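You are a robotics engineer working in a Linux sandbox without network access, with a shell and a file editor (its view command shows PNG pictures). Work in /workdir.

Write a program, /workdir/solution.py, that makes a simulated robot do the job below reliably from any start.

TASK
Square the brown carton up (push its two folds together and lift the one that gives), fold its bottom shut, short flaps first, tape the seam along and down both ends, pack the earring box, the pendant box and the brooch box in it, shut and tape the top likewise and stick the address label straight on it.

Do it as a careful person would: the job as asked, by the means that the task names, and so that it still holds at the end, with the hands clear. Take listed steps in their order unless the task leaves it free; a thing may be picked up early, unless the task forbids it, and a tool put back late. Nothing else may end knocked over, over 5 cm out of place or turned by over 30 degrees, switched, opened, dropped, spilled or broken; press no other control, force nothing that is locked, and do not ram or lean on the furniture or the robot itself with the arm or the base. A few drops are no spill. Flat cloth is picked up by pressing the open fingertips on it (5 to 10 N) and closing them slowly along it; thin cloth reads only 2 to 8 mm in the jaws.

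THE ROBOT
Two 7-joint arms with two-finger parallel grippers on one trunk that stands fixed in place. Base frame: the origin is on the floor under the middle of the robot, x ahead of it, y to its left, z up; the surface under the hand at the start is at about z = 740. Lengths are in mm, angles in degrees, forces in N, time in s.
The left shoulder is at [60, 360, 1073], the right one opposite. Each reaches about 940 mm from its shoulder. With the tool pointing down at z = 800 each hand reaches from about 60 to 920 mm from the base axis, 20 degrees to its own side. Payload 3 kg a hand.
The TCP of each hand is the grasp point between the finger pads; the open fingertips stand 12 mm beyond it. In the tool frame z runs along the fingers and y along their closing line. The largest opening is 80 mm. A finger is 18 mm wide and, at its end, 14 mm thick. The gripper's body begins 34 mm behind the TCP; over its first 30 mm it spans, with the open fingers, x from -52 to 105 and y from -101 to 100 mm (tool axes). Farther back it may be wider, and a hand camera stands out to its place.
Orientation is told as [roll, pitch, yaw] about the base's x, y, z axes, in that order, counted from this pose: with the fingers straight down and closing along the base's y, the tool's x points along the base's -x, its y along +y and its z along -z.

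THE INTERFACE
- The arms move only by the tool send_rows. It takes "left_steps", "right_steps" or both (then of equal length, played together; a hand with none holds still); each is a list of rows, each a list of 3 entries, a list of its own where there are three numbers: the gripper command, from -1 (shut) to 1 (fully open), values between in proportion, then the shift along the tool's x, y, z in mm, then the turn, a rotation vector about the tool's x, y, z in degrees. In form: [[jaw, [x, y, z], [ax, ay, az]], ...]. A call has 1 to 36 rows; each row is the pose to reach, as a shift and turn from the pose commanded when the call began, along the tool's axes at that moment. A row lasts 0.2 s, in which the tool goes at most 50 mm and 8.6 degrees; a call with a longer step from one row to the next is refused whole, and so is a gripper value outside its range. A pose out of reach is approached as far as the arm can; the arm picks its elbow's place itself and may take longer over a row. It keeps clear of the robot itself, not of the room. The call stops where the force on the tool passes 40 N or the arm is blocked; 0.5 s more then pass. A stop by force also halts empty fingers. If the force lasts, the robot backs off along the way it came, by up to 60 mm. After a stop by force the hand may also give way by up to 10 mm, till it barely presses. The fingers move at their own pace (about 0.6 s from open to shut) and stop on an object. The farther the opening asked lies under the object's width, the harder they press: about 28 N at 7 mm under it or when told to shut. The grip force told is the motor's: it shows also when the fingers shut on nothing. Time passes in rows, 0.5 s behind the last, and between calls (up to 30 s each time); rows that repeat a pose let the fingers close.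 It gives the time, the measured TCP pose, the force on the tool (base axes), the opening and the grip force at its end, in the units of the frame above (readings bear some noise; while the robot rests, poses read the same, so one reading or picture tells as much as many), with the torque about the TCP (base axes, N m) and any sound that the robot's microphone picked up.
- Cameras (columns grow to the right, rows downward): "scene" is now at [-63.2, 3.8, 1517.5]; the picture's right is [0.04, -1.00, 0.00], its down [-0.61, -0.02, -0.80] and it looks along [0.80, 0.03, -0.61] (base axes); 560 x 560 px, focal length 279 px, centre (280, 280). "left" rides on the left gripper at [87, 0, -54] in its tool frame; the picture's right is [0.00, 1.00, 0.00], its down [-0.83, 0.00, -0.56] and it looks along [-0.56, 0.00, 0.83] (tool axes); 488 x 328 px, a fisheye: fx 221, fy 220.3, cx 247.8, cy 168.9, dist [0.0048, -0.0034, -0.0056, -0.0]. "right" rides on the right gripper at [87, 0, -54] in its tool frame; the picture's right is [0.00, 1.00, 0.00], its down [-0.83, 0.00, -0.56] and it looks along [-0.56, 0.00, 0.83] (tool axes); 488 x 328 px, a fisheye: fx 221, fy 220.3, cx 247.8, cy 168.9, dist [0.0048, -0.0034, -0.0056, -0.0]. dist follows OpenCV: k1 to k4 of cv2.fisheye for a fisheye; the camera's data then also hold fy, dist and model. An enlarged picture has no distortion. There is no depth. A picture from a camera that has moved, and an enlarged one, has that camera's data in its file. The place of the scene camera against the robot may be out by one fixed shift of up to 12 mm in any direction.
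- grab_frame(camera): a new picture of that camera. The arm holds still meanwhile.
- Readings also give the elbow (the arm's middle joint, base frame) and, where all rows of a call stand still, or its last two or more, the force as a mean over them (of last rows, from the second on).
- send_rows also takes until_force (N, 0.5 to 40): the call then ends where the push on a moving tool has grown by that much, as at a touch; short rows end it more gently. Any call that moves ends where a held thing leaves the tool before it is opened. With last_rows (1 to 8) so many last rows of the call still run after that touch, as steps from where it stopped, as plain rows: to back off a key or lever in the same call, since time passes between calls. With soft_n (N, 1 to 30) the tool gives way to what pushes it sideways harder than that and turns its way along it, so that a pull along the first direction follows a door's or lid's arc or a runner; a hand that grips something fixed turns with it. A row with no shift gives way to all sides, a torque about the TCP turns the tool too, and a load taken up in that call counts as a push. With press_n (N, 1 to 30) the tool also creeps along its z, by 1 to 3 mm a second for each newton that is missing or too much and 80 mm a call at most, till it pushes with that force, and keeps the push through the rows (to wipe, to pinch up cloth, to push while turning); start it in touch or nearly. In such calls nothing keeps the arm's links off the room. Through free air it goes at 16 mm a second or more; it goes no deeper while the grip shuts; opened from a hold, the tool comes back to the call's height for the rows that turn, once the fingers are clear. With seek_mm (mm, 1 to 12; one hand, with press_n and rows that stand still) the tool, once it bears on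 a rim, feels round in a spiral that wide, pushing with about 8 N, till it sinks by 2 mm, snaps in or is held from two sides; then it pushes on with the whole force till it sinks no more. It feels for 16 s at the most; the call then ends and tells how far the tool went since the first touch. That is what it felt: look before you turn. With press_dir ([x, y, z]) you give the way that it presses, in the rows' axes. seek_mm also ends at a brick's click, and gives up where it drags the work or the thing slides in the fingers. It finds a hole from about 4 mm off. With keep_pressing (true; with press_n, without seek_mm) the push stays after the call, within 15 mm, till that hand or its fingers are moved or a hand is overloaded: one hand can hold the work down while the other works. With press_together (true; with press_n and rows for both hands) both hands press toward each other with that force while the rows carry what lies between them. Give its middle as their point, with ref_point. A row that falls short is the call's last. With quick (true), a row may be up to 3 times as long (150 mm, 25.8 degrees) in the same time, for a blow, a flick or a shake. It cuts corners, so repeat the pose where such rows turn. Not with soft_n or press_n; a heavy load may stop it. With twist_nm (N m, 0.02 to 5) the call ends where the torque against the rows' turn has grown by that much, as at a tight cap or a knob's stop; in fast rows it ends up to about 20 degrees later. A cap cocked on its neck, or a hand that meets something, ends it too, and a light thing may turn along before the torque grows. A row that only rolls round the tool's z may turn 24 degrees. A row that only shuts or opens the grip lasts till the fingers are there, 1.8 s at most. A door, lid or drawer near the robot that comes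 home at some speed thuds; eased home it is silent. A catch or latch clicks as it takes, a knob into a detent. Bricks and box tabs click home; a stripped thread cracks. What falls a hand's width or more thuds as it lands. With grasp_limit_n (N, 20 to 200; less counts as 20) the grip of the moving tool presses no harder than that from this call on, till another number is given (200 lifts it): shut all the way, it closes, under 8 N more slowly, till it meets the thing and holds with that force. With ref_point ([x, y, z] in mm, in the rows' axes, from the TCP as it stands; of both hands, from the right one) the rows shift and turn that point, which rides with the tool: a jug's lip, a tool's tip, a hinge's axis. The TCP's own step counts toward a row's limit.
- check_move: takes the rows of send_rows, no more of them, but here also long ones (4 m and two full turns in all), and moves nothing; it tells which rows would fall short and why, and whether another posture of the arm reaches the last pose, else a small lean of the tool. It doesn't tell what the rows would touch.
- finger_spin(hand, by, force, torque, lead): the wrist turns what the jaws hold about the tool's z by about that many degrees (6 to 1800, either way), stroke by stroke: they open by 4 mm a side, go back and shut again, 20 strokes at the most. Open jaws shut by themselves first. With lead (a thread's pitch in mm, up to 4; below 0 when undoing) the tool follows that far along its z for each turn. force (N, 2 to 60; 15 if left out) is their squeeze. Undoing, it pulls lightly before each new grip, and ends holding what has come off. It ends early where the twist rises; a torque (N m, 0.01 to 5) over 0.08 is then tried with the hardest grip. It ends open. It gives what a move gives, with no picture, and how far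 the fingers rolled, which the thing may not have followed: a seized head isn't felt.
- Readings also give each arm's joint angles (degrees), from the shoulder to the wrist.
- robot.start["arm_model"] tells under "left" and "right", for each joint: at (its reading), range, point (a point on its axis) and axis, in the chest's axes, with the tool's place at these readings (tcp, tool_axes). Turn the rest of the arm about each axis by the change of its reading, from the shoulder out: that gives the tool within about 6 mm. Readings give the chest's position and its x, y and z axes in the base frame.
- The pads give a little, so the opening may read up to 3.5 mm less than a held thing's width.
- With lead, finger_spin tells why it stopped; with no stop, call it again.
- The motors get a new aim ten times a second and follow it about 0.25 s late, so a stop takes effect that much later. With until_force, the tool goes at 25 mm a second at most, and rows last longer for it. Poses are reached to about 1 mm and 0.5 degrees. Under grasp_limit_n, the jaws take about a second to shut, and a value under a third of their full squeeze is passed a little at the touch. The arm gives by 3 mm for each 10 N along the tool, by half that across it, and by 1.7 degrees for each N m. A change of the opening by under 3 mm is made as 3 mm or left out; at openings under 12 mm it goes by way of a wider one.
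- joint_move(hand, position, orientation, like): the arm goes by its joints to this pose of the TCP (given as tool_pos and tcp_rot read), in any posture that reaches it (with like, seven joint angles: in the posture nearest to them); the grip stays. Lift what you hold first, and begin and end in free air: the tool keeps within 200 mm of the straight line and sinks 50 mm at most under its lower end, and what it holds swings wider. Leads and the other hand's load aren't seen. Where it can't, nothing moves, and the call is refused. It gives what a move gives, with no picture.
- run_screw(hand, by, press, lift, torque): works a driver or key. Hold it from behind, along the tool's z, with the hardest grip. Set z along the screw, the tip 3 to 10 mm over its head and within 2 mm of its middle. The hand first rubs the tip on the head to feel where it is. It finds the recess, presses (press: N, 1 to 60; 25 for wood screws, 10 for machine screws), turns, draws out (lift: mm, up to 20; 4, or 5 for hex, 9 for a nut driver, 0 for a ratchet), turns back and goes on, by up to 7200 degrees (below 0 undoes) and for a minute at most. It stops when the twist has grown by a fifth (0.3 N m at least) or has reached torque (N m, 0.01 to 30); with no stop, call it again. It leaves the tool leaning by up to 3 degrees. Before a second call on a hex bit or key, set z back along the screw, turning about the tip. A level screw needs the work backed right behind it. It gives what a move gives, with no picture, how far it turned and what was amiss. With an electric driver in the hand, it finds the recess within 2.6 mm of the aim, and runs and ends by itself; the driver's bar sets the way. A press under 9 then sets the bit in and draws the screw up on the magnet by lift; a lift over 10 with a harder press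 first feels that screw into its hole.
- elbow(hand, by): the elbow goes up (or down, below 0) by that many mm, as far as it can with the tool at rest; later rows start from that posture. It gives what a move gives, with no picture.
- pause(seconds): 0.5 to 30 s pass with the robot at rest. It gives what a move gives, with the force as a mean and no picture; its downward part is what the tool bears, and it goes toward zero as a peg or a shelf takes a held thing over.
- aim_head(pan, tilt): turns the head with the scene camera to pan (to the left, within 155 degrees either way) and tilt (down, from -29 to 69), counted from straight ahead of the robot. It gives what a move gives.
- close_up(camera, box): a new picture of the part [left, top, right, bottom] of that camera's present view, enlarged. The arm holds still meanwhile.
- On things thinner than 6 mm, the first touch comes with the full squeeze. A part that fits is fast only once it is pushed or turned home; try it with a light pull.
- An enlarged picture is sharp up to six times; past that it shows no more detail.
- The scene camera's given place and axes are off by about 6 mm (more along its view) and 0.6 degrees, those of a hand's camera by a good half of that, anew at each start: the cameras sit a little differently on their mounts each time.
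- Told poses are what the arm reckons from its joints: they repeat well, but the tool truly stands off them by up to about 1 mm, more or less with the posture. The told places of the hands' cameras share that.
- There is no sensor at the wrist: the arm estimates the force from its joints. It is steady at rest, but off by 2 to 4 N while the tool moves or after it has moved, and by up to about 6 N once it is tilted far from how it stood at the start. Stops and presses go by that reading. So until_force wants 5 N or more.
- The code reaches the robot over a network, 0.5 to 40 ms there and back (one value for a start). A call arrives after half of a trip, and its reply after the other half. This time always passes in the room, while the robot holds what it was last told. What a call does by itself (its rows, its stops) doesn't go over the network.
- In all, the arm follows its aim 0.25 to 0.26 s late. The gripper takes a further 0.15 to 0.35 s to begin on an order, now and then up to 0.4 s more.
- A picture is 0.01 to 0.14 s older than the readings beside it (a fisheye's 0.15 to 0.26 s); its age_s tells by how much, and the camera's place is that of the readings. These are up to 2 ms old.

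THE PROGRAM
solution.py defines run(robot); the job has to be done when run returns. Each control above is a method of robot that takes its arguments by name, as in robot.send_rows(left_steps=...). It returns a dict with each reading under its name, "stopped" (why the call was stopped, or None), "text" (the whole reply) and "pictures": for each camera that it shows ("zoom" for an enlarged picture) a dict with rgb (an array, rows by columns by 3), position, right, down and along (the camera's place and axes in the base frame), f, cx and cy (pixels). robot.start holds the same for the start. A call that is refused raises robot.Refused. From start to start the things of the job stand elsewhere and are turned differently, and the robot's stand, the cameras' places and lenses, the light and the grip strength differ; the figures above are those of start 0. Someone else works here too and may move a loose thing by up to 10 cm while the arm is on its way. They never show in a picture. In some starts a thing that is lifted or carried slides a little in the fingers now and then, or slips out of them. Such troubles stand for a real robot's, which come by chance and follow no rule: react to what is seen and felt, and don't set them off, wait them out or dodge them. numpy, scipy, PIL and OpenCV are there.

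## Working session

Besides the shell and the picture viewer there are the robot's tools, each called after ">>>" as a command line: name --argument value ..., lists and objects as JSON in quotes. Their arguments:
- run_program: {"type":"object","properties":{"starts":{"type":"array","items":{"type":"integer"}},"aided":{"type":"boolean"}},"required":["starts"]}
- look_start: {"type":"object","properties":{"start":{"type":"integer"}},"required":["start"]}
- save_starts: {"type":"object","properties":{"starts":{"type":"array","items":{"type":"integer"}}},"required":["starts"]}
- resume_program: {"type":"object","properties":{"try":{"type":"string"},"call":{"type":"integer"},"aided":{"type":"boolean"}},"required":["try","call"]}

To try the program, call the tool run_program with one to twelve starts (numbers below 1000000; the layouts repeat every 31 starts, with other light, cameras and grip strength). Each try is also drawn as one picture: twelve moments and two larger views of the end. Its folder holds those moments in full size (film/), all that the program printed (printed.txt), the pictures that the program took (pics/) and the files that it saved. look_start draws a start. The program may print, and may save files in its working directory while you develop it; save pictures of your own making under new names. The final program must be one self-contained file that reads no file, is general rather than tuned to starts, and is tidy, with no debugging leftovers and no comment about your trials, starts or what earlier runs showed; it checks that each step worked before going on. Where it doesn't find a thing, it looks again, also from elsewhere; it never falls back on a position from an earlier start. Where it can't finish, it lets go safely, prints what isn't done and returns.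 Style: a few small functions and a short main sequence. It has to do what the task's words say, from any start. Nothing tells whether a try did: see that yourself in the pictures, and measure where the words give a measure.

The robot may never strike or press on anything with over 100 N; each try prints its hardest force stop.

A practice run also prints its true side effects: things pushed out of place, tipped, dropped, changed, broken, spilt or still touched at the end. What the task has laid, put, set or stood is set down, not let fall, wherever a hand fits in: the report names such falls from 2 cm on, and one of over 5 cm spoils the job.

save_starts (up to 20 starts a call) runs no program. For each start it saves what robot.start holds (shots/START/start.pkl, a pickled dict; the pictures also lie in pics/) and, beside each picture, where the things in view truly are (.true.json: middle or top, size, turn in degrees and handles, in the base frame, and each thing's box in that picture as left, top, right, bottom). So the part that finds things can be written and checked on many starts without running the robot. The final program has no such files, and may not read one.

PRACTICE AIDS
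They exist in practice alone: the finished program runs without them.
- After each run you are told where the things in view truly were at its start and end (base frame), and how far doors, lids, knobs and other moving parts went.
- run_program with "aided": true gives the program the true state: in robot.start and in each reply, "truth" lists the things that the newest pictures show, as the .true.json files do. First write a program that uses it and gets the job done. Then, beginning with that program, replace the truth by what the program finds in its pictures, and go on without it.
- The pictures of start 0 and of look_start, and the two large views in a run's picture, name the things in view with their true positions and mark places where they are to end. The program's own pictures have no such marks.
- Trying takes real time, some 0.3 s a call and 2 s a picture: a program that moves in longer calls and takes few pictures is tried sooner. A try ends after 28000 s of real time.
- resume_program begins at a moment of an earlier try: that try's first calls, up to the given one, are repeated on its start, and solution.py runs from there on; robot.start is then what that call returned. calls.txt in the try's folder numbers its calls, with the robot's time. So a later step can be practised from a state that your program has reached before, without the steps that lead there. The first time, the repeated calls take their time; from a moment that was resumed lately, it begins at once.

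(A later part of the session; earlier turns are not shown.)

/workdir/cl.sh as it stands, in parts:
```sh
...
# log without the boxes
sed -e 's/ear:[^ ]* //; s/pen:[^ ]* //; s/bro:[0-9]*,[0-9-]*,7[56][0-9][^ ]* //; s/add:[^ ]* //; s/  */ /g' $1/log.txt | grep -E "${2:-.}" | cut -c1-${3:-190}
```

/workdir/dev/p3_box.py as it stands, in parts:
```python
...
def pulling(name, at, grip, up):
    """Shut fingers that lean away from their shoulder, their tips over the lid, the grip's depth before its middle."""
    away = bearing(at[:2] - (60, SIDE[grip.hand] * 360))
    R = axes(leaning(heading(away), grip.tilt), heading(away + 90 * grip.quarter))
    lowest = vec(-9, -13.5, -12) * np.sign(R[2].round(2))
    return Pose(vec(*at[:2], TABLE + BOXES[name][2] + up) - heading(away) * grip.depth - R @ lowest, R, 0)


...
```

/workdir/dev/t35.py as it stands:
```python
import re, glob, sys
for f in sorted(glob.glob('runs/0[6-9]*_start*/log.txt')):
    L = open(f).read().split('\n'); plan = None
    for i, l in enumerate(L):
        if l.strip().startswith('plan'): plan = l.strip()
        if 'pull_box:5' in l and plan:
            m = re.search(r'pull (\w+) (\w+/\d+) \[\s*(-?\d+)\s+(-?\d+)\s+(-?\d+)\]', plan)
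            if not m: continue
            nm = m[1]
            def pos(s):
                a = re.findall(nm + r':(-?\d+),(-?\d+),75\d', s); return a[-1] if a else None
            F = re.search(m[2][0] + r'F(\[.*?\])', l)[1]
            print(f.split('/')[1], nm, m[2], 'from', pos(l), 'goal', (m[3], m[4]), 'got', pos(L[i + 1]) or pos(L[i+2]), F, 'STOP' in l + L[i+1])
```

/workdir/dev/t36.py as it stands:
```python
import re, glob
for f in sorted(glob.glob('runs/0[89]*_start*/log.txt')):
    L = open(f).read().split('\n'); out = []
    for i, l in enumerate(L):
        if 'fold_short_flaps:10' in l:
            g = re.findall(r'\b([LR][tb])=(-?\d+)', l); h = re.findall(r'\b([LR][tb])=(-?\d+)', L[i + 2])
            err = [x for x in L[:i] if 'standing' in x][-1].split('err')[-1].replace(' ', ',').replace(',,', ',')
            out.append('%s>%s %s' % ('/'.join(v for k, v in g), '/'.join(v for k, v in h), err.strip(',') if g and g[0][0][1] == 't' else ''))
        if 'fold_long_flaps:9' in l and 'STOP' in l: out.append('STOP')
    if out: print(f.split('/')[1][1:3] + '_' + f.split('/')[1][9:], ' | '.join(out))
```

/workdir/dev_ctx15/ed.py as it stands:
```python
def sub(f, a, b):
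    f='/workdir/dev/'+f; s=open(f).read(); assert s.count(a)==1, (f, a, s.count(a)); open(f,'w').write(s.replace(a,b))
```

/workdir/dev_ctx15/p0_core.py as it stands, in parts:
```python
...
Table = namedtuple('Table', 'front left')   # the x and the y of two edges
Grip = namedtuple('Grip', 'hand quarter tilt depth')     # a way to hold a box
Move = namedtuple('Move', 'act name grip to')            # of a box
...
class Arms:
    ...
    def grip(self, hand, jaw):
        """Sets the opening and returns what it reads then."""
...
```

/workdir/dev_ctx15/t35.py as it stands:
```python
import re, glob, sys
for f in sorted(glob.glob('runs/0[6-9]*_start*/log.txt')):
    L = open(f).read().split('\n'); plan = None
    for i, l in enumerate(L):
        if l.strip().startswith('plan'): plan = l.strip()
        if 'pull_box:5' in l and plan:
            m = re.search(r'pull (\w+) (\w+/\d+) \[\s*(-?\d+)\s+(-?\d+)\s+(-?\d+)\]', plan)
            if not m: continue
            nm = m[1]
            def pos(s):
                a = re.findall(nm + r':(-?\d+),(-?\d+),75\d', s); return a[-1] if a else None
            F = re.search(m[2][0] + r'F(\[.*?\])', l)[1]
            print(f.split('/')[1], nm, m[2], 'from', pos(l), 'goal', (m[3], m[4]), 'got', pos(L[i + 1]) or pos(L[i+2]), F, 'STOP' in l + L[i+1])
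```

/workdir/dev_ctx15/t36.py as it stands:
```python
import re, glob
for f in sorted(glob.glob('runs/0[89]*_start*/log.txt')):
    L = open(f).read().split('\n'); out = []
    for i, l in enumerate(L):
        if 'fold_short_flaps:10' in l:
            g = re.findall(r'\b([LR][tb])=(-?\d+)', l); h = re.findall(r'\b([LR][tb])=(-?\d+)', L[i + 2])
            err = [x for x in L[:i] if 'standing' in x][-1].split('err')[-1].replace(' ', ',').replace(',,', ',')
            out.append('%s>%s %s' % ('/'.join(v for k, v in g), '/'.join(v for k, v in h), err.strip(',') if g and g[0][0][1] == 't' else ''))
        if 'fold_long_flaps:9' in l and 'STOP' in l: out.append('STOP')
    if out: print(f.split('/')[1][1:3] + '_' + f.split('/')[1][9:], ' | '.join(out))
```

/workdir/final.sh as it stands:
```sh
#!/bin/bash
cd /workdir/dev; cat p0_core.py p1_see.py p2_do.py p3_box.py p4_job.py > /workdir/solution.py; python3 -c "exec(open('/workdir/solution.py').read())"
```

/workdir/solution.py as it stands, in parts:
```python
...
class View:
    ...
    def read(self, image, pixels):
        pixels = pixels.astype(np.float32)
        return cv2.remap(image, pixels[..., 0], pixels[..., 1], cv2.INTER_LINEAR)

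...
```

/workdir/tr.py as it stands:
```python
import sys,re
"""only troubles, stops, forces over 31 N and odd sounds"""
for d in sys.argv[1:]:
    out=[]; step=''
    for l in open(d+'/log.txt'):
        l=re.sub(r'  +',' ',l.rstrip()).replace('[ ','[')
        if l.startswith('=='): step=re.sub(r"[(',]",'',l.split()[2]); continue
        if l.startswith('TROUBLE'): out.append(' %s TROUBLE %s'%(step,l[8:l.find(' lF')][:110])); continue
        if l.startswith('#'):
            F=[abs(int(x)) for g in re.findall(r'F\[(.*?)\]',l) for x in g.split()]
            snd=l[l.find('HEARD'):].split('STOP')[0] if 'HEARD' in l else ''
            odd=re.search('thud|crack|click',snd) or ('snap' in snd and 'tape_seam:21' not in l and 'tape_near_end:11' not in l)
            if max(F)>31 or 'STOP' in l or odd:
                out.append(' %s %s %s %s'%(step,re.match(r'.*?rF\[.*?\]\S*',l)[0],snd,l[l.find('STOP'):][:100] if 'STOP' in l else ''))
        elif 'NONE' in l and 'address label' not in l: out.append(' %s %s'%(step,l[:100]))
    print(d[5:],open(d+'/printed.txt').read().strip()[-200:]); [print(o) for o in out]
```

```bash
cd /workdir && python3 tr.py runs/093_* | cut -c1-200; python3 dev/t35.py | grep ^093; python3 dev/t36.py | grep ^93
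```

```text
093_start222 The carton is packed, taped and labelled.
093_start223 The carton is packed, taped and labelled.
 bring_near #92 put_down:2 lF[-2 0 -1]w43g0 rF[1 -2 -1]w77  STOP stopped in row 7 (left hand): the held thing left the tool; the commanded pose is now the measu
 bring_near TROUBLE a move was stopped: stopped in row 7 (left hand): the held thing left the tool; the commanded pose is now the 
093_start226 The carton is packed, taped and labelled.
 bring_near #396 put_down:2 lF[2 1 0]w50g0 rF[0 0 -1]w80  STOP stopped in row 4 (left hand): the held thing left the tool; the commanded pose is now the measu
 bring_near TROUBLE a move was stopped: stopped in row 4 (left hand): the held thing left the tool; the commanded pose is now the 
093_start229 The carton is packed, taped and labelled.
 earring TROUBLE the fingers hold nothing of the right width
093_start231 The carton is packed, taped and labelled.
093_start232 The carton is packed, taped and labelled.
 earring  see #258 earring box NONE 0.23 the earring box is no longer where it was
 earring TROUBLE the earring box is no longer where it was
 tape #352 take:3 lF[0 0 0]w78 rF[0 0 -1]w44  STOP stopped in row 9 (right hand): the force on the tool changed by as much as was asked; the comma
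 tape TROUBLE a move was stopped: stopped in row 9 (right hand): the force on the tool changed by as much as was asked; the 
093_start237 The carton is packed, taped and labelled.
 tape TROUBLE the tape does not run along the seam and down the end
093_start240 The carton is packed, taped and labelled.
093_start242 The carton is packed, taped and labelled.
093_start245 The carton is packed, taped and labelled.
 bring_near #112 put_down:3 lF[0 1 1]w51g11 rF[0 -1 2]w80  STOP stopped in row 5 (left hand): the force on the tool changed by as much as was asked; the comman
093_start246 The carton is packed, taped and labelled.
093_start247 The carton is packed, taped and labelled.
093_start222 bro r2/10 from ('749', '-40') goal ('690', '-5') got ('690', '-6') [-1 -2 2] False
093_start223 pen r3/35 from ('860', '-89') goal ('789', '-89') got ('792', '-89') [1 1 4] False
093_start226 pen l2/10 from ('631', '229') goal ('595', '168') got ('597', '170') [-1 0 4] False
093_start226 pen l2/10 from ('597', '170') goal ('596', '240') got ('597', '239') [-2 -1 5] False
093_start229 pen l2/10 from ('772', '144') goal ('712', '181') got ('712', '179') [-3 1 4] False
093_start229 ear l0/42 from ('821', '231') goal ('786', '294') got ('786', '291') [-5 -2 3] False
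093_start231 pen r1/35 from ('831', '13') goal ('801', '30') got ('802', '29') [0 -1 4] False
093_start231 pen r1/35 from ('802', '29') goal ('770', '48') got ('773', '46') [-1 -2 3] False
093_start231 pen r1/35 from ('773', '46') goal ('753', '17') got ('757', '17') [-1 0 3] False
093_start231 pen r2/10 from ('757', '18') goal ('692', '52') got ('700', '51') [-1 -1 3] False
093_start232 pen l2/10 from ('776', '242') goal ('718', '275') got ('716', '276') [-2 0 5] False
093_start237 pen l0/42 from ('736', '118') goal ('706', '137') got ('705', '137') [-1 0 7] False
093_start240 ear r2/10 from ('758', '-5') goal ('697', '31') got ('704', '28') [-2 -1 5] False
093_start240 bro r1/35 from ('877', '-12') goal ('806', '-10') got ('813', '-13') [-2 2 2] False
093_start242 bro l1/35 from ('841', '82') goal ('780', '117') got ('781', '117') [0 0 6] False
093_start245 pen r2/10 from ('713', '58') goal ('696', '28') got ('703', '40') [-1 -1 4] False
093_start245 pen r2/10 from ('703', '40') goal ('685', '10') got ('686', '12') [-1 -1 4] False
093_start246 pen r1/35 from ('830', '68') goal ('759', '68') got ('762', '68') [0 1 8] False
093_start247 bro l2/10 from ('783', '193') goal ('726', '225') got ('723', '227') [-1 0 5] False
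93_222 165/167>87  | 168/164>88/86 [,2.2,-2.7,-0.5]
93_223 166/166>87/88  | 162/167>85/88 [,0.4,-2.9,-0.3]
93_226 164/167>87  | 161/168>85/89 [,0.2,-2.1,-0.2]
93_229 166/166>87  | 162/168>86/89 [,0.4,-0.6,-0.5]
93_231 165/165>87/87  | 167/162>88/85 [,0.1,-1.3,-0.3]
93_232 167/162>88/86  | 162/166>86/88 [,1.8,-3.3,0.1]
93_237 166/165>87/87  | 162/168>85/89 [,1.1,-1.6,-0.3]
93_240 165/165>87/87  | 166/166>87/87 [,0.3,-1.5,-0.3]
93_242 168/166>87  | 163/166>87/88 [,0.4,-2.5,-0.3]
93_245 164/167>86  | 158/168>83/89 [,0.3,-1.3,-0.3] | 166/166>92/92 [,0.,-1.6,-0.6]
93_246 164/166>87/88  | 161/168>85/88 [-0.4,-2.8,-0.2]
93_247 161/166>85/88  | 166/160>88/84 [,2.6,-2.7,-0.6]
```

```bash
cd /workdir && grep -n "lower_in:9\|lower_in:11\|fold_short_flaps:10\|swivel:15" runs/093_start222/log.txt runs/093_start245/log.txt | cut -c1-260 | sed 's/add:[^ ]*//'; grep "plan" runs/093_start222/log.txt runs/093_start226/log.txt | cut -c1-250
```

```text
runs/093_start222/log.txt:139:#251 fold_short_flaps:10 lF[3 -3 3]w64 rF[2 4 -1]w65 Lb=165 Lw=89 Rb=167 bro:571,-173,866/-91/90 ear:588,163,755/90/0 pen:678,162,754/-90/0 bro:768,162,756/0/0    
runs/093_start222/log.txt:148:#259 swivel:15 lF[2 0 1]w3g42 rF[1 0 1]w80 Lb=87 Lw=87 bro:645,-98,867/175/90 ear:588,163,755/90/0 pen:678,162,754/-90/0 bro:768,162,756/0/0    
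runs/093_start222/log.txt:235:#341 swivel:15 lF[2 0 0]w3g42 rF[0 0 -1]w80 Bt=-47 Ft=-47 Lw=87 bro:670,-88,792/-92/90 ear:588,163,755/90/0 pen:678,162,754/-90/0 bro:768,162,756/0/0    
runs/093_start222/log.txt:254:#358 lower_in:9 lF[1 1 0]w51g6 rF[0 -1 -2]w80 Bt=-47 Ft=-47 Lw=87 bro:670,-88,792/-92/90 ear:584,-87,760/87/0 pen:678,162,754/-90/0 bro:768,162,756/0/0    
runs/093_start222/log.txt:256:#360 lower_in:11 lF[2 2 -2]w67 rF[1 -2 -1]w80 Bt=-47 Ft=-47 Lw=87 bro:670,-88,792/-92/90 ear:584,-87,759/87/1 pen:678,162,754/-90/0 bro:768,162,756/0/0    
runs/093_start222/log.txt:273:#375 lower_in:9 lF[3 -1 2]w51g9 rF[2 1 -1]w80 Bt=-47 Ft=-47 Lw=87 bro:670,-88,792/-92/90 ear:584,-87,759/87/1 pen:584,-87,789/-92/0 bro:768,162,756/0/0    
runs/093_start222/log.txt:275:#377 lower_in:11 lF[2 1 0]w66 rF[2 2 -1]w80 Bt=-47 Ft=-47 Lw=87 bro:670,-88,792/-92/90 ear:584,-87,759/87/1 pen:584,-87,788/-92/1 bro:768,162,756/0/0    
runs/093_start222/log.txt:291:#392 lower_in:9 lF[3 0 2]w55g8 rF[2 -1 -2]w80 Bt=-47 Ft=-47 Lw=87 bro:670,-88,792/-92/90 ear:584,-87,759/87/1 pen:584,-87,788/-92/1 bro:583,-87,819/-92/0    
runs/093_start222/log.txt:293:#394 lower_in:11 lF[2 1 -1]w70 rF[2 -1 -2]w80 Bt=-47 Ft=-47 Lw=87 bro:670,-88,792/-92/90 ear:584,-87,759/87/0 pen:584,-87,788/-92/0 bro:582,-87,818/-92/0    
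runs/093_start222/log.txt:299:#400 fold_short_flaps:10 lF[1 -5 2]w63 rF[1 3 0]w64 Ft=-47 Lt=168 Lw=87 Rt=164 bro:671,-89,792/-93/90 ear:585,-88,759/87/0 pen:585,-88,788/-92/0 bro:583,-87,818/-93/0    
runs/093_start222/log.txt:308:#408 swivel:15 lF[3 -1 2]w3g42 rF[0 0 0]w79 Bt=-31 Lt=88 Lw=87 Rt=86 bro:633,-251,792/175/90 ear:638,-167,759/-5/0 pen:638,-168,788/176/0 bro:638,-167,818/175/0    
runs/093_start245/log.txt:144:#175 fold_short_flaps:10 lF[1 -2 2]w63 rF[0 4 1]w64 Lb=164 Lw=89 Rb=167 bro:567,-166,866/-90/90 ear:586,262,755/180/0 pen:746,263,754/-90/0 bro:658,216,756/-20/0    
runs/093_start245/log.txt:153:#183 swivel:15 lF[2 0 0]w3g30 rF[-1 0 0]w79 Lb=86 Lw=87 bro:643,-94,867/176/90 ear:586,262,755/180/0 pen:746,263,754/-90/0 bro:658,216,756/-20/0    
runs/093_start245/log.txt:240:#265 swivel:15 lF[0 1 1]w3g30 rF[0 0 0]w80 Bt=-47 Ft=-46 Lw=87 bro:669,-91,792/-92/90 ear:586,262,755/180/0 pen:746,263,754/-90/0 bro:658,216,756/-20/0    
runs/093_start245/log.txt:259:#283 lower_in:9 lF[0 2 1]w51g8 rF[0 0 0]w80 Bt=-47 Ft=-46 Lw=87 bro:669,-91,792/-92/90 ear:583,-89,760/-2/0 pen:746,263,754/-90/0 bro:658,216,756/-20/0    
runs/093_start245/log.txt:261:#285 lower_in:11 lF[1 2 0]w66 rF[0 0 0]w80 Bt=-47 Ft=-46 Lw=87 bro:669,-91,792/-92/90 ear:583,-89,759/-2/1 pen:746,263,754/-90/0 bro:658,216,756/-20/0    
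runs/093_start245/log.txt:278:#301 lower_in:9 lF[0 2 1]w51g9 rF[0 0 -1]w80 Bt=-47 Ft=-46 Lw=87 bro:669,-91,792/-92/90 ear:583,-89,759/-2/1 pen:583,-89,789/88/0 bro:658,216,756/-20/0    
runs/093_start245/log.txt:280:#303 lower_in:11 lF[1 1 1]w66 rF[0 0 0]w80 Bt=-47 Ft=-46 Lw=87 bro:669,-91,792/-92/90 ear:583,-89,759/-2/1 pen:583,-89,788/88/1 bro:658,216,756/-20/0    
runs/093_start245/log.txt:296:#318 lower_in:9 lF[0 3 1]w44g11 rF[1 1 0]w80 Bt=-47 Ft=-46 Lw=87 bro:669,-91,792/-92/90 ear:583,-89,759/-2/1 pen:583,-89,788/88/1 bro:582,-89,819/-2/0    
runs/093_start245/log.txt:298:#320 lower_in:11 lF[1 2 2]w59 rF[1 1 0]w80 Bt=-47 Ft=-46 Lw=87 bro:669,-91,792/-92/90 ear:583,-89,759/-2/1 pen:583,-89,788/88/1 bro:582,-89,818/-2/1    
runs/093_start245/log.txt:304:#327 fold_short_flaps:10 lF[1 -3 2]w66 rF[1 6 4]w65 Ft=-46 Lt=158 Lw=87 Rt=168 bro:670,-85,792/-92/90 ear:584,-84,759/-2/0 pen:584,-83,788/88/0 bro:583,-84,818/-3/0    
runs/093_start245/log.txt:311:#335 fold_short_flaps:10 lF[1 -1 3]w66 rF[-1 4 1]w63 Ft=-46 Lt=166 Lw=87 Rt=166 bro:669,-87,792/-93/90 ear:584,-84,759/-3/0 pen:584,-84,788/87/0 bro:583,-84,818/-3/0    
runs/093_start245/log.txt:320:#343 swivel:15 lF[0 3 5]w3g30 rF[-1 0 -1]w79 Bt=-31 Ft=-46 Lt=92 Lw=87 Rt=92 bro:630,-248,792/175/90 ear:635,-164,759/-95/0 pen:636,-166,788/-5/0 bro:635,-165,818/-95/0    
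runs/093_start222/log.txt:   plan [3, 3, 6] pull bro r2/10 [690  -5 151]; carr ear l0/0 [587 162   0]; carr pen l0/0 [667 162   0]; carr bro l0/0 [757 162   0];
runs/093_start222/log.txt:   plan [3, 3, 3] carr ear l0/0 [587 162   0]; carr pen l0/0 [667 162   0]; carr bro l0/0 [757 162   0];
runs/093_start222/log.txt:   plan [0, 3, 3] carr pen l0/0 [677 162   0]; carr bro l0/0 [767 162   0];
runs/093_start222/log.txt:   plan [0, 0, 3] carr bro l0/0 [767 162   0];
runs/093_start222/log.txt:   plan [0, 0, 0]
runs/093_start222/log.txt:   plan [0, 0, 0]
runs/093_start222/log.txt:   plan [0, 0, 0]
runs/093_start222/log.txt:   plan [0, 0, 0]
runs/093_start222/log.txt:   plan [0, 0, 0]
runs/093_start222/log.txt:   plan [0, 0, 0]
runs/093_start222/log.txt:   plan [0, 0]
runs/093_start222/log.txt:   plan [0]
runs/093_start226/log.txt:   plan [3, 5, 3] pull pen l2/10 [595 168 129]; carr pen r2/25 [594 260 180]; carr bro r1/45 [584 160 270]; carr ear l0/25 [654 180   0];
runs/093_start226/log.txt:   plan [3, 5, 3] pull pen l2/10 [596 240 122]; carr pen l0/0 [594 260 180]; carr bro r1/45 [584 160 270]; carr ear l0/25 [654 180   0];
runs/093_start226/log.txt:   plan [3, 1, 3] carr ear l0/25 [654 160   0]; carr pen l0/0 [594 260 180]; carr bro r1/45 [584 160 270];
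runs/093_start226/log.txt:   plan [0, 1, 3] carr pen l0/0 [594 260 180]; carr bro r1/45 [584 160 270];
runs/093_start226/log.txt:   plan [0, 1, 3] carr pen l0/0 [594 260 180]; carr bro r1/45 [584 160 270];
runs/093_start226/log.txt:   plan [0, 0, 3] carr bro r1/45 [584 160 270];
runs/093_start226/log.txt:   plan [0, 0, 0]
runs/093_start226/log.txt:   plan [0, 0, 0]
runs/093_start226/log.txt:   plan [0, 0, 0]
runs/093_start226/log.txt:   plan [0, 0, 0]
runs/093_start226/log.txt:   plan [0, 0, 0]
runs/093_start226/log.txt:   plan [0, 0, 0]
runs/093_start226/log.txt:   plan [0, 0, 0]
runs/093_start226/log.txt:   plan [0, 0]
runs/093_start226/log.txt:   plan [0]
```

```bash
cd /workdir && grep -n "tape_seam\|tape_near\|taped\|TROUBLE\|== " runs/093_start237/log.txt | sed 's/add:[^ ]*//; s/ear:.*bro:[^ ]*//' | cut -c1-200 | sed -n 8,80p
```

```text
137:== #187 shut_long_flaps t=335 05:02:08
145:== #194 tape t=355 05:02:28
146:   taped False
160:#211 tape_seam:3 lF[-1 2 14]w31 rF[10 1 -8]w22g30 Lw=87 bro:643,-101,867/175/90   red:806,-195,1017/43/91  HEARD rip 
161:#212 tape_seam:4 lF[-3 3 14]w31 rF[11 0 -8]w23g30  bro:643,-101,867/175/90   red:799,-194,1060/7/91  HEARD rip 
162:#213 tape_seam:6 lF[0 1 13]w31 rF[5 2 2]w22g30  bro:643,-101,866/175/90   red:721,-186,1074/12/91  HEARD rip, rip, rip 
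163:#214 tape_seam:8 lF[0 1 -1]w29 rF[5 2 3]w22g30  bro:644,-100,866/175/90   red:721,-186,1074/16/91   
164:#215 tape_seam:9 lF[-1 0 0]w29 rF[6 0 1]w22g31 Lw=87 bro:644,-100,866/175/90   red:721,-185,1074/13/91   
165:#217 tape_seam:10 lF[-1 0 0]w29 rF[5 2 -2]w22g30 Lw=87 bro:642,-100,868/175/90   red:496,-165,1074/-4/90  HEARD rip, rip, rip, rip, rip 
166:#218 tape_near_end:5 lF[-1 1 2]w80 rF[4 2 1]w22g30 Lw=87 bro:643,-100,866/175/90   red:495,-164,1074/-5/90   
167:#219 tape_near_end:6 lF[-3 2 26]w80 rF[4 1 0]w22g30 Lw=87 bro:643,-100,866/175/90   red:495,-165,1074/-5/90   
168:#221 tape_near_end:8 lF[1 1 24]w80 rF[-12  6  5]w22g30 Lw=87 bro:644,-101,866/175/90   red:388,-153,1006/-5/90   
169:#222 tape_near_end:9 lF[7 -1 23]w80 rF[-16  7  5]w22g30 Lw=87 bro:646,-100,866/176/90   red:390,-154,1001/-6/90   
170:#223 tape_near_end:10 lF[9 0 23]w77 rF[5 3 -8]w23g30 Lw=87 bro:651,-99,866/179/90   red:399,-156,971/-7/90  HEARD rip 
171:#224 tape_near_end:11 lF[8 1 24]w78 rF[0 3 -8]w23g30 Lw=87 bro:650,-99,866/179/90   red:478,-164,1025/-8/89  HEARD snap 
172:#225 tape_near_end:12 lF[8 1 24]w78 rF[4 2 -6]w23g30 Lw=87 bro:650,-99,866/179/90   red:441,-160,1023/-8/89   
173:#226 tape_near_end:13 lF[0 1 -1]w80 rF[4 2 -8]w22g30 Lw=87 bro:646,-99,866/179/90   red:487,-315,1067/-10/89   
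180:   taped False
181:TROUBLE the tape does not run along the seam and down the end lF[-1 0 0]w80 rF[-1 1 -1]w80  bro:646,-99,866/179/90   red:755,-602,769/4/0
189:   taped False
203:#260 tape_seam:3 lF[-3 1 14]w31 rF[8 1 -8]w22g30 Bt=1 Lw=87 bro:646,-101,866/179/90   red:815,-181,1018/35/91  HEARD rip 
204:#261 tape_seam:4 lF[-3 1 14]w31 rF[9 1 -6]w23g30 Bt=1 bro:646,-101,866/179/90   red:808,-181,1060/4/90  HEARD rip 
205:#262 tape_seam:6 lF[-2 0 14]w31 rF[6 0 2]w22g30  bro:646,-101,866/179/90   red:730,-178,1074/7/90  HEARD rip, rip, rip 
206:#263 tape_seam:8 lF[0 1 0]w31 rF[5 0 3]w22g30  bro:646,-100,866/179/90   red:730,-178,1074/10/91   
207:#264 tape_seam:9 lF[-1 0 1]w31 rF[5 1 3]w22g30 Lw=87 bro:646,-100,866/179/90   red:730,-178,1074/9/91   
208:#266 tape_seam:10 lF[-1 1 1]w31 rF[4 2 -1]w22g30 Lw=87 bro:646,-100,866/179/90   red:503,-174,1075/-1/90  HEARD rip, rip, rip, rip, rip 
209:#267 tape_near_end:5 lF[-1 0 2]w80 rF[4 1 1]w22g30 Lw=87 bro:646,-100,866/179/90   red:503,-174,1074/-1/90   
210:#268 tape_near_end:6 lF[-6 2 24]w80 rF[4 0 -1]w22g30 Lw=87 bro:646,-101,866/179/90   red:503,-174,1074/-1/90   
211:#270 tape_near_end:8 lF[-6 2 25]w80 rF[-1 2 -7]w22g30 Lw=87 bro:647,-101,866/179/90   red:400,-171,1000/-1/90  HEARD rip 
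212:#271 tape_near_end:9 lF[-1 1 23]w80 rF[-4 2 -7]w22g30 Lw=87 bro:648,-101,866/180/90   red:401,-171,994/-1/90   
213:#272 tape_near_end:10 lF[-1 0 23]w80 rF[-5 1 -6]w23g30 Lw=87 bro:648,-101,866/180/90   red:404,-172,969/-1/90  HEARD rip 
214:#273 tape_near_end:11 lF[-1 1 23]w80 rF[-2 2 -8]w23g30 Lw=87 bro:648,-101,866/180/90   red:484,-173,1021/-2/90  HEARD snap 
215:#274 tape_near_end:12 lF[-1 1 23]w80 rF[3 2 -8]w22g30 Lw=87 bro:648,-101,866/180/90   red:450,-173,1022/-1/90   
216:#275 tape_near_end:13 lF[1 1 0]w80 rF[3 3 -8]w22g30 Lw=87 bro:647,-100,866/179/90   red:506,-324,1065/-1/90   
223:   taped True
226:== #285 turn_upright t=584 05:07:41
247:== #302 open_wide t=626 05:08:32
254:== #308 ('earring box',) t=646 05:08:52
286:== #334 ('pendant box',) t=722 05:10:15
305:== #352 ('brooch box',) t=768 05:11:04
323:== #371 shut_short_flaps t=814 05:11:47
331:== #379 turn_seam_ahead t=838 05:12:08
340:== #388 shut_long_flaps t=869 05:12:37
348:== #397 tape t=894 05:13:03
349:   taped False
363:#414 tape_seam:3 lF[-1 2 16]w31 rF[8 -1 -8]w22g30 Bt=90 Ft=90 Lt=90 Rt=90 bro:632,-248,792/176/90   red:808,-184,942/20/91  HEARD rip 
364:#415 tape_seam:4 lF[-2 3 16]w31 rF[10 0 -8]w23g30 Bt=90 Ft=90 Lt=90 Rt=90 bro:632,-248,792/176/90   red:800,-183,985/-1/90  HEARD rip, rip 
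365:#416 tape_seam:6 lF[-1 2 16]w32 rF[4 1 4]w22g30 Bt=90 Ft=90 Lt=90 Rt=90 bro:632,-248,792/176/90   red:723,-177,1000/0/90  HEARD rip, rip 
366:#417 tape_seam:8 lF[0 2 0]w29 rF[4 1 4]w22g30 Bt=90 Ft=90 Lt=90 Rt=90 bro:632,-248,792/176/90   red:724,-177,1000/0/90   
367:#418 tape_seam:9 lF[0 2 0]w29 rF[4 1 4]w22g30 Bt=90 Ft=90 Lt=90 Lw=88 Rt=90 bro:632,-248,792/176/90   red:724,-177,1000/-1/90   
368:#420 tape_seam:10 lF[0 2 1]w29 rF[6 1 0]w22g29 Bt=90 Ft=90 Lt=90 Rt=90 bro:632,-248,792/176/90   red:498,-160,1000/-4/90  HEARD rip, rip, rip, rip, rip 
369:#421 tape_near_end:5 lF[0 3 3]w80 rF[4 2 0]w22g30 Bt=90 Ft=90 Lt=90 Lw=88 Rt=90 bro:632,-248,792/176/90   red:498,-160,1000/-4/90   
370:#422 tape_near_end:6 lF[-8 6 25]w80 rF[5 2 -1]w22g30 Bt=90 Ft=90 Lt=90 Lw=88 Rt=90 bro:632,-248,792/176/90   red:497,-160,1000/-4/90   
371:#424 tape_near_end:8 lF[-5 4 24]w80 rF[1 3 -7]w22g30 Bt=90 Ft=90 Lt=90 Lw=88 Rt=90 bro:633,-248,792/176/90   red:394,-151,926/-4/90  HEARD rip 
372:#425 tape_near_end:9 lF[-1 2 24]w80 rF[-4 2 -7]w22g30 Bt=90 Ft=90 Lt=90 Lw=88 Rt=90 bro:634,-248,792/176/90   red:395,-151,920/-4/90   
373:#426 tape_near_end:10 lF[-1 2 24]w80 rF[-6 4 -6]w23g30 Bt=90 Ft=90 Lt=90 Lw=88 Rt=90 bro:635,-248,792/176/90   red:398,-152,896/-4/90  HEARD rip 
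374:#427 tape_near_end:11 lF[0 1 23]w80 rF[0 3 -7]w23g30 Bt=90 Ft=90 Lt=90 Lw=88 Rt=90 bro:635,-248,792/176/90   red:479,-157,947/-3/90  HEARD snap 
375:#428 tape_near_end:12 lF[-1 2 24]w80 rF[4 1 -7]w23g31 Bt=90 Ft=90 Lt=90 Lw=88 Rt=90 bro:635,-248,792/176/90   red:443,-155,946/-3/90   
376:#429 tape_near_end:13 lF[-1 0 -1]w80 rF[3 0 -7]w22g30 Bt=90 Ft=90 Lt=90 Lw=88 Rt=90 bro:632,-247,792/176/90   red:491,-309,991/-2/91   
383:   taped True
386:== #439 put_label_on t=1001 05:15:43
405:== #458 press_label t=1053 05:16:50
418:== #473 put_gun_back t=1104 05:17:42
419:== end 05:17:42
```

```bash
cd /workdir && cat dev/t27.py dev/t17.py; cat dev/vt.py | head -60
```

```text
exec(open('/workdir/dev/vt.py').read())
"""unaided runs: the program's own head pictures: bottom taped | flipped | packed | end; and rectified end walls with mm marks"""
def views(d):
    out = []
    for j in sorted(glob.glob(d + '/pics/*_zoom.json')):
        pic = json.load(open(j))
        if 'model' in pic or pic['position'][2] < 1400: continue
        pic['rgb'] = cv2.imread(j[:-4] + 'png')[:, :, ::-1].copy(); out.append(pic)
    return out
def tape_share(p):
    t = tint(p['rgb'][120:440, 180:380].astype(float)); return 0
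ims = []; walls = []
for d in sys.argv[1:]:
    P = views(d); f_end = P[-2]['f']
    C = [p for p in P if abs(p['f'] / f_end - 1) < .13]
    # pairs of identical windows: taped?/standing/taped? share one window, so find the first run of three
    key = [(round(p['cx']), round(p['cy'])) for p in C]
    k = next(i for i in range(3, len(C) - 2) if max(abs(np.subtract(key[i], key[i + 1]))) < 12 and max(abs(np.subtract(key[i + 1], key[i + 2]))) < 3 and max(abs(np.subtract(key[i + 2], key[i + 3]))) < 3) 
    j = next(i for i in range(k + 2, len(C)) if abs(key[i][1] - key[k + 1][1]) > 30)
    m = max(i for i in range(j, len(C)) if abs(key[i][0] - key[-1][0]) > 35) - 1
    for p in (C[j - 1], C[j], C[m], C[-1]):
        im = p['rgb'][40:-40, 40:-40].copy(); cv2.putText(im, d.split('start')[1], (10, 40), 0, 1.3, (255, 255, 255), 2); ims.append(im)
    for p, rim, fl in ((C[j - 1], RIM_BOTTOM_UP, []), (C[j], RIM_UPRIGHT, [0] * 4), (C[-1], RIM_UPRIGHT, [])):
        v = View(p, np.zeros(6)); sh = partial(standing_shape, rim)
        pose = v.search(sh, vec(655, -140, -8, 0, *fl), 70, 2, range(-8, 9, 2)); pose, share = refine(sh, pose, [v])
        O, X, Y = place(*pose[:3], rim); a, b = np.meshgrid(np.arange(90, -90, -.75), np.arange(-20, 125, .75))
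        im = v.colours(O - X * 113.5 + a[..., None] * Y - b[..., None] * UP + UP * 3.5).astype(np.uint8).copy()
        for z in (0, 50, 100): cv2.line(im, (0, int((z + 20) / .75)), (12, int((z + 20) / .75)), (0, 255, 0))
        cv2.putText(im, d.split('start')[1], (15, 15), 0, .5, (255, 255, 255)); walls.append(im)
sheet(ims, 8, 150); sheet(walls, 9, 130, '/workdir/m1.png')
exec(open('/workdir/dev/vt.py').read())
"""near end wall, rectified: after 1st tape, after flip, at the end"""
ims=[]
for d in sys.argv[1:]:
    V=load(d); S=[(v,t) for v in V for t in v['told'] if t[0]=='standing' and v['camera']=='scene']
    shut=[(v,t) for v,t in S if len(t[1])==3]
    up=[(v,t) for v,t in S if t[3]==RIM_UPRIGHT]
    for v,t in shut[:1]+up[:1]+(shut[-1:] if len(shut)>1 else []):
        c=place(*t[1][:3],t[3]); O,X,Y=c
        a,b=np.meshgrid(np.arange(90,-90,-.75),np.arange(-20,125,.75))
        im=v['view'].colours(O-X*113.5+a[...,None]*Y-b[...,None]*UP+UP*3.5).astype(np.uint8).copy()
        for z in (0,50,100): cv2.line(im,(0,int((z+20)/.75)),(12,int((z+20)/.75)),(0,255,0))
        cv2.putText(im,d.split('start')[1],(15,15),0,.5,(255,255,255))
        ims.append(im)
sheet(ims,6,195)
import sys, pickle, glob, time, os, json
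for f in ('p0_core', 'p1_see', 'p2_do', 'p3_box'): exec(open('/workdir/dev/%s.py' % f).read())
np.set_printoptions(precision=1, suppress=True, linewidth=200)
os.chdir('/workdir')
def overlay(view, blocks, S=2, crop=True):
    im = cv2.resize(view.picture['rgb'], None, fx=S, fy=S, interpolation=cv2.INTER_CUBIC).copy()
    m = view.match(blocks, 2); s = m.samples
    pp = view.project(on_blocks(blocks, s)[0])
    for p, a in zip(pp, m.met):
        cv2.circle(im, tuple(int(round(((v + .5) * S - .5) * 8)) for v in p), 10, (0, 255, 0) if a else (255, 0, 0), -1, cv2.LINE_AA, 3)
    if crop and len(pp):
        lo = np.maximum((pp.min(0) * S - 25).astype(int), 0); hi = (pp.max(0) * S + 25).astype(int); im = im[lo[1]:hi[1], lo[0]:hi[0]]
    return im
def sheet(ims, cols, w, f='/workdir/m.png'):
    ims = [cv2.resize(i, None, fx=min(w / i.shape[1], w / i.shape[0]), fy=min(w / i.shape[1], w / i.shape[0]), interpolation=cv2.INTER_AREA) for i in ims]
    rows = []
    for r in range(0, len(ims), cols):
        h = max(i.shape[0] for i in ims[r:r + cols]); row = np.zeros((h, w * cols, 3), np.uint8)
        for k, i in enumerate(ims[r:r + cols]): row[:i.shape[0], k * w:k * w + i.shape[1]] = i[:, :w]
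        rows.append(row)
    cv2.imwrite(f, np.vstack(rows)[:, :, ::-1])
def load(d):
    V = pickle.load(open(d + '/views.pkl', 'rb'))
    for v in V: v['view'] = View(v['picture'], v['error'], Pose(*v['hand']) if v['hand'] else None)
    return V
def true_box(v, n):
    t = v['truth'].get(n)
    return t and vec(*t['centre'][:2], t['yaw'] + 90 * (n == 'pendant box'))
def fake(view, edge=None):
    e = Eyes.__new__(Eyes); e.edge = edge; e.head = lambda *a: view; e.looks = lambda *a: [view]; e.hand = lambda *a: view
    return e
SH = []
_refine = refine
def refine(*a, **k):
    r = _refine(*a, **k); SH.append(round(r[1], 2)); return r
def shares():
    s = list(map(float, SH)); SH.clear(); return s
def layout(s):
    T = {}
    for c in ('scene', 'left', 'right'):
        for t in json.load(open(f'/workdir/shots/{s}/pics/000_{c}.true.json'))['things']: T[t['name']] = t
    return T
```

```bash
cd /workdir && python3 dev/t17.py runs/093_*
```

```text
(no output)
```

View /workdir/m.png

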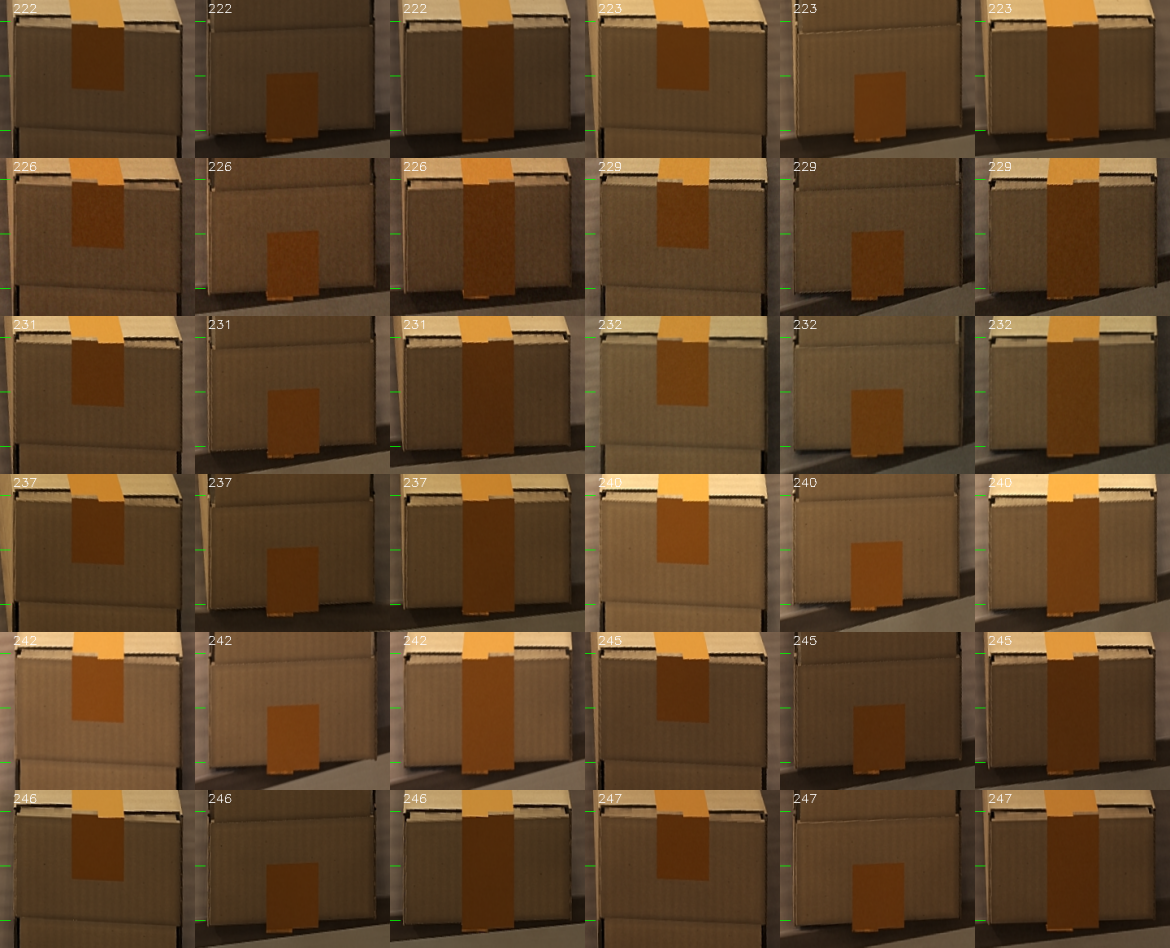

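```bash
cd /workdir && grep -n -B8 -A14 "#352 take:3" runs/093_start232/log.txt | sed 's/add:[^ ]*//; s/ear:.*bro:[^ ]*//' | cut -c1-170; grep -h "take:3.*STOP" runs/0[89]*/log.txt | sed 's/[A-Z][a-z]=[-0-9]* //g; s/add:[^ ]*//' | cut -c1-200
```

```text
318-   see #343 s standing [ 687 -134  -14   41   88   42   69] 0.80,0.80,0.79 err [-0.8  0.1 -0.5]
319-== #343 tape t=786 05:10:27
320-   taped False
321-#345 gun:3 lF[0 0 1]w78 rF[0 1 -3]w52 Ft=41 Lt=87 bro:671,-209,792/167/90   red:881,-551,769/8/0   
322-   see #347 r red tape gun [ 879 -553    7]  err [-1.9 -2.  -0.5]
323-#348 gun:6 lF[-1 0 1]w78 rF[-2 1 -2]w52 Ft=41 Lt=87 Lw=88 bro:671,-209,792/167/90   red:881,-551,769/8/0   
324-   see #350 r red tape gun [ 880 -553    8]  err [-1.2 -2.3  0.1]
325-#351 take:2 lF[0 -1 1]w78 rF[-1 1 -2]w44 Ft=41 Lt=87 Lw=88 bro:671,-209,792/167/90   red:881,-551,769/8/0   
326:#352 take:3 lF[0 0 0]w78 rF[0 0 -1]w44 Ft=41 Lt=87 Lw=88 bro:671,-209,792/167/90   red:883,-551,769/8/0   STOP stopped in row 9 (right hand): the force on the tool ch
327-TROUBLE a move was stopped: stopped in row 9 (right hand): the force on the tool changed by as much as was asked; the commanded pose now lies on the row's line, as fa
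328-#354 grip:5 lF[-1 0 1]w78 rF[0 0 -1]w55 Ft=41 Lt=87 Lw=88 bro:671,-209,792/167/90   red:883,-551,769/8/0   
329-#355 let_go:6 lF[0 0 1]w78 rF[0 0 -3]w55 Ft=41 Lt=87 Lw=88 bro:671,-209,792/167/90   red:883,-551,769/8/0   
330-#356 grip:5 lF[0 -1 1]w78 rF[0 0 -3]w55 Ft=41 Lt=87 Lw=88 bro:671,-209,792/167/90   red:883,-551,769/8/0   
331-#357 let_go:6 lF[0 0 -1]w78 rF[0 0 -3]w55 Ft=41 Lt=87 Lw=88 bro:671,-209,792/167/90   red:883,-551,769/8/0   
332-#358 park:3 lF[0 -1 1]w78 rF[0 1 -2]w80 Ft=41 bro:671,-209,792/167/90     
333-#359 park:3 lF[0 -1 1]w78 rF[0 0 -2]w80 Ft=41 bro:671,-209,792/167/90     
334-   see #360 s standing [ 688 -134  -13   42   88   42   68] 0.82,0.82,0.82 err [-0.7  0.1 -0.5]
335-   taped False
336-#362 gun:3 lF[0 0 1]w78 rF[-1 0 -3]w52 Ft=41 Lt=87 bro:671,-209,792/167/90   red:883,-551,769/8/0   
337-   see #364 r red tape gun [ 881 -553    7]  err [-2.  -1.9 -0.5]
338-#365 gun:6 lF[-1 -1 0]w78 rF[-1 1 -2]w52 Ft=41 Lt=87 bro:671,-209,792/167/90   red:883,-551,769/8/0   
339-   see #367 r red tape gun [ 881 -554    8]  err [-1.8 -2.5  0. ]
340-#368 take:2 lF[-1 -1 0]w78 rF[0 2 -2]w43 Ft=41 Lt=87 Lw=88 bro:671,-209,792/167/90   red:883,-551,769/8/0   
#366 take:3 lF[0 2 0]w67 rF[0 1 -2]w80 bro:644,-79,806/-108/90 ear:558,-60,772/-13/7 pen:564,-7,768/76/7 bro:744,133,756/90/0   STOP stopped in row 8 (left hand): the force on the tool changed by as m
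#393 take:3 lF[0 2 -1]w78 rF[-1 1 0]w45 bro:668,-169,792/167/90 ear:685,-85,759/-13/0 pen:684,-85,788/167/0 bro:684,-85,818/-102/0  red:785,-454,769/10/0   STOP stopped in row 9 (right hand): the forc
#291 take:3 lF[0 1 2]w69 rF[1 -1 1]w79 bro:670,-92,793/-91/90 ear:582,-92,759/-1/0 pen:581,-93,788/89/0 bro:569,198,756/179/0    STOP stopped in row 6 (left hand): the force on the tool changed by as 
#352 take:3 lF[0 0 0]w78 rF[0 0 -1]w44 bro:671,-209,792/167/90 ear:688,-127,759/167/0 pen:687,-127,788/167/0 bro:687,-127,818/-103/0  red:883,-551,769/8/0   STOP stopped in row 9 (right hand): the for
```

```bash
cd /workdir && grep -H "^#.*held thing left" runs/0[5-9]*/log.txt | grep -v "fold_\|break_\|raise_\|spread\|hold_long" | sed 's/\/log.txt//; s/runs\///' | awk '{print $1,$2}' | tr '\n' ';'; echo; grep -L "The carton is packed" runs/0[6-9]*/printed.txt | while read f; do echo -n "$(echo $f | cut -d/ -f2): "; tail -c 150 $f | tr '\n' ' ' | cut -c1-110; echo; done | grep -v "^0[6-9][0-9]_start[0-9]*: $" | tail -40
```

```text
060_start37:#57 put_down:2;060_start45:#325 pack:8;060_start60:#1668 put_down:2;060_start80:#239 pack:8;061_start101:#98 put_down:2;061_start102:#383 put_down:2;061_start122:#302 lower_in:7;061_start93:#162 tape_seam:6;063_start43:#24 trial:7;072_start106:#192 tape_seam:6;072_start112:#244 pack:8;072_start112:#261 pack:8;072_start116:#167 put_down:2;072_start117:#356 tape:9;072_start118:#140 put_down:2;078_start102:#38 run:15;078_start117:#38 run:15;079_start124:#269 lower_in:7;079_start124:#373 tape_seam:6;079_start147:#165 take:6;079_start147:#437 hold_gun_aside:1;080_start7:#21 bring_gun:7;084_start172:#374 put_down:2;084_start172:#430 lay_gun_down:1;084_start178:#174 put_down:2;084_start179:#203 put_down:2;084_start179:#275 pack:8;084_start179:#310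 pack:8;084_start180:#299 put_down:2;084_start180:#518 pack:8;086_start200:#301 bring_gun:8;086_start204:#149 put_down:2;086_start206:#290 bring_gun:8;086_start206:#385 lower_in:7;092_start216:#284 pack:8;093_start223:#92 put_down:2;093_start226:#396 put_down:2;
078_start93: ': [809.0, -366.0, 811.0], 'size': [307.0, 125.0, 58.0], 'yaw': 176.0, 'tilt': 92, 'foot_top_z': [739.0, 884.0

079_start110: Stopped because the tape does not run along the seam and down the end. Not done: tape the top, stick the label

079_start123: Stopped because not to be seen: earring box. Not done: pack the boxes, fold the top shut, tape the top, stick 

079_start124: Stopped because the tape gun is not to be seen. Not done: tape the top, stick the label on, put the tape gun b

080_start124: DROP 16 31 ([688.0, -453.0, 776.0], -43.0, 3) DROP 18 26 ([686.0, -451.0, 792.0], -102.0, 90) the tape gun is 

080_start15: DROP 28 32 ([691.0, -244.0, 840.0], 166.0, 90) the tape gun is not to be seen 

080_start23: DROP 24 32 ([703.0, -469.0, 792.0], -98.0, 90) the tape gun is not to be seen 

080_start28: DROP 23 30 ([639.0, -408.0, 792.0], -98.0, 90) the tape gun is not to be seen 

080_start3: DROP 20 31 ([781.0, -424.0, 773.0], -113.0, 178) the tape gun is not to be seen 

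080_start7: e held thing left the tool; the commanded pose is now the measured one DROP 22 30 ([657.0, -467.0, 792.0], -10

081_start120:  232.0 ([662.0, -448.0, 769.0], -59.0, 0) DROP 13 27 [ 697.4 -450.1  936.4] 154.0 ([777.0, -362.0, 768.0], -37

082_start120: ] 238.0 ([640.0, -357.0, 769.0], -28.0, 0) DROP 16 24 [ 741.9 -357.5  950.7] 312.0 ([661.0, -343.0, 767.0], 23

083_start171: on the row's line, as far along as the tool got. Not done: pack the boxes, fold the top shut, tape the top, st

086_start193: limit at 51 N (the readings are from after the stop); the commanded pose is now the measured one. Not done: st

086_start199: uare the carton up, fold the bottom shut, tape the bottom, pack the boxes, fold the top shut, tape the top, st

087_start193: done 

088_start193: done 

089_start193: done 

090_start193: done 

091_start193: the label does not lie straight on the carton 
```

```bash
cd /workdir && cat > /tmp/ed2.py <<'EOF'
exec(open('/workdir/dev/ed.py').read())
sub('p3_box.py', '''their tips over the lid, the grip's depth before its middle."""''', '''their tips up mm over the lid, grip.depth before its middle."""''')
sub('p0_core.py', "# a way to hold a box", "# a way to hold or to pull a box")
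EOF
python3 /tmp/ed2.py; ./final.sh; awk 'length>120' solution.py; wc -l solution.py; grep -n -i "truth\|open(\|pickle\|log(\|debug\|start [0-9]\|run [0-9]" solution.py; grep -n "print(" solution.py; python3 -m pyflakes solution.py 2>&1 | head; cp solution.py sol_v2.py; md5sum solution.py
```

```text
1521 solution.py
352:        tone = cv2.GaussianBlur(np.log(self.rgb + 20), (0, 0), .9)
480:    return -np.diff(np.log(rgb + 2), axis=-1)
589:        tone = np.log(cv2.GaussianBlur(plan, (0, 0), 1.5) + 20)
1517:            print(f'Stopped because {trouble}. Not done:', ', '.join(list(stages)[n:]))
1521:    print('The carton is packed, taped and labelled.')
python3.13: No module named pyflakes
b8d24a45e044ccf8910fe32ea7ee6d23  solution.py
```

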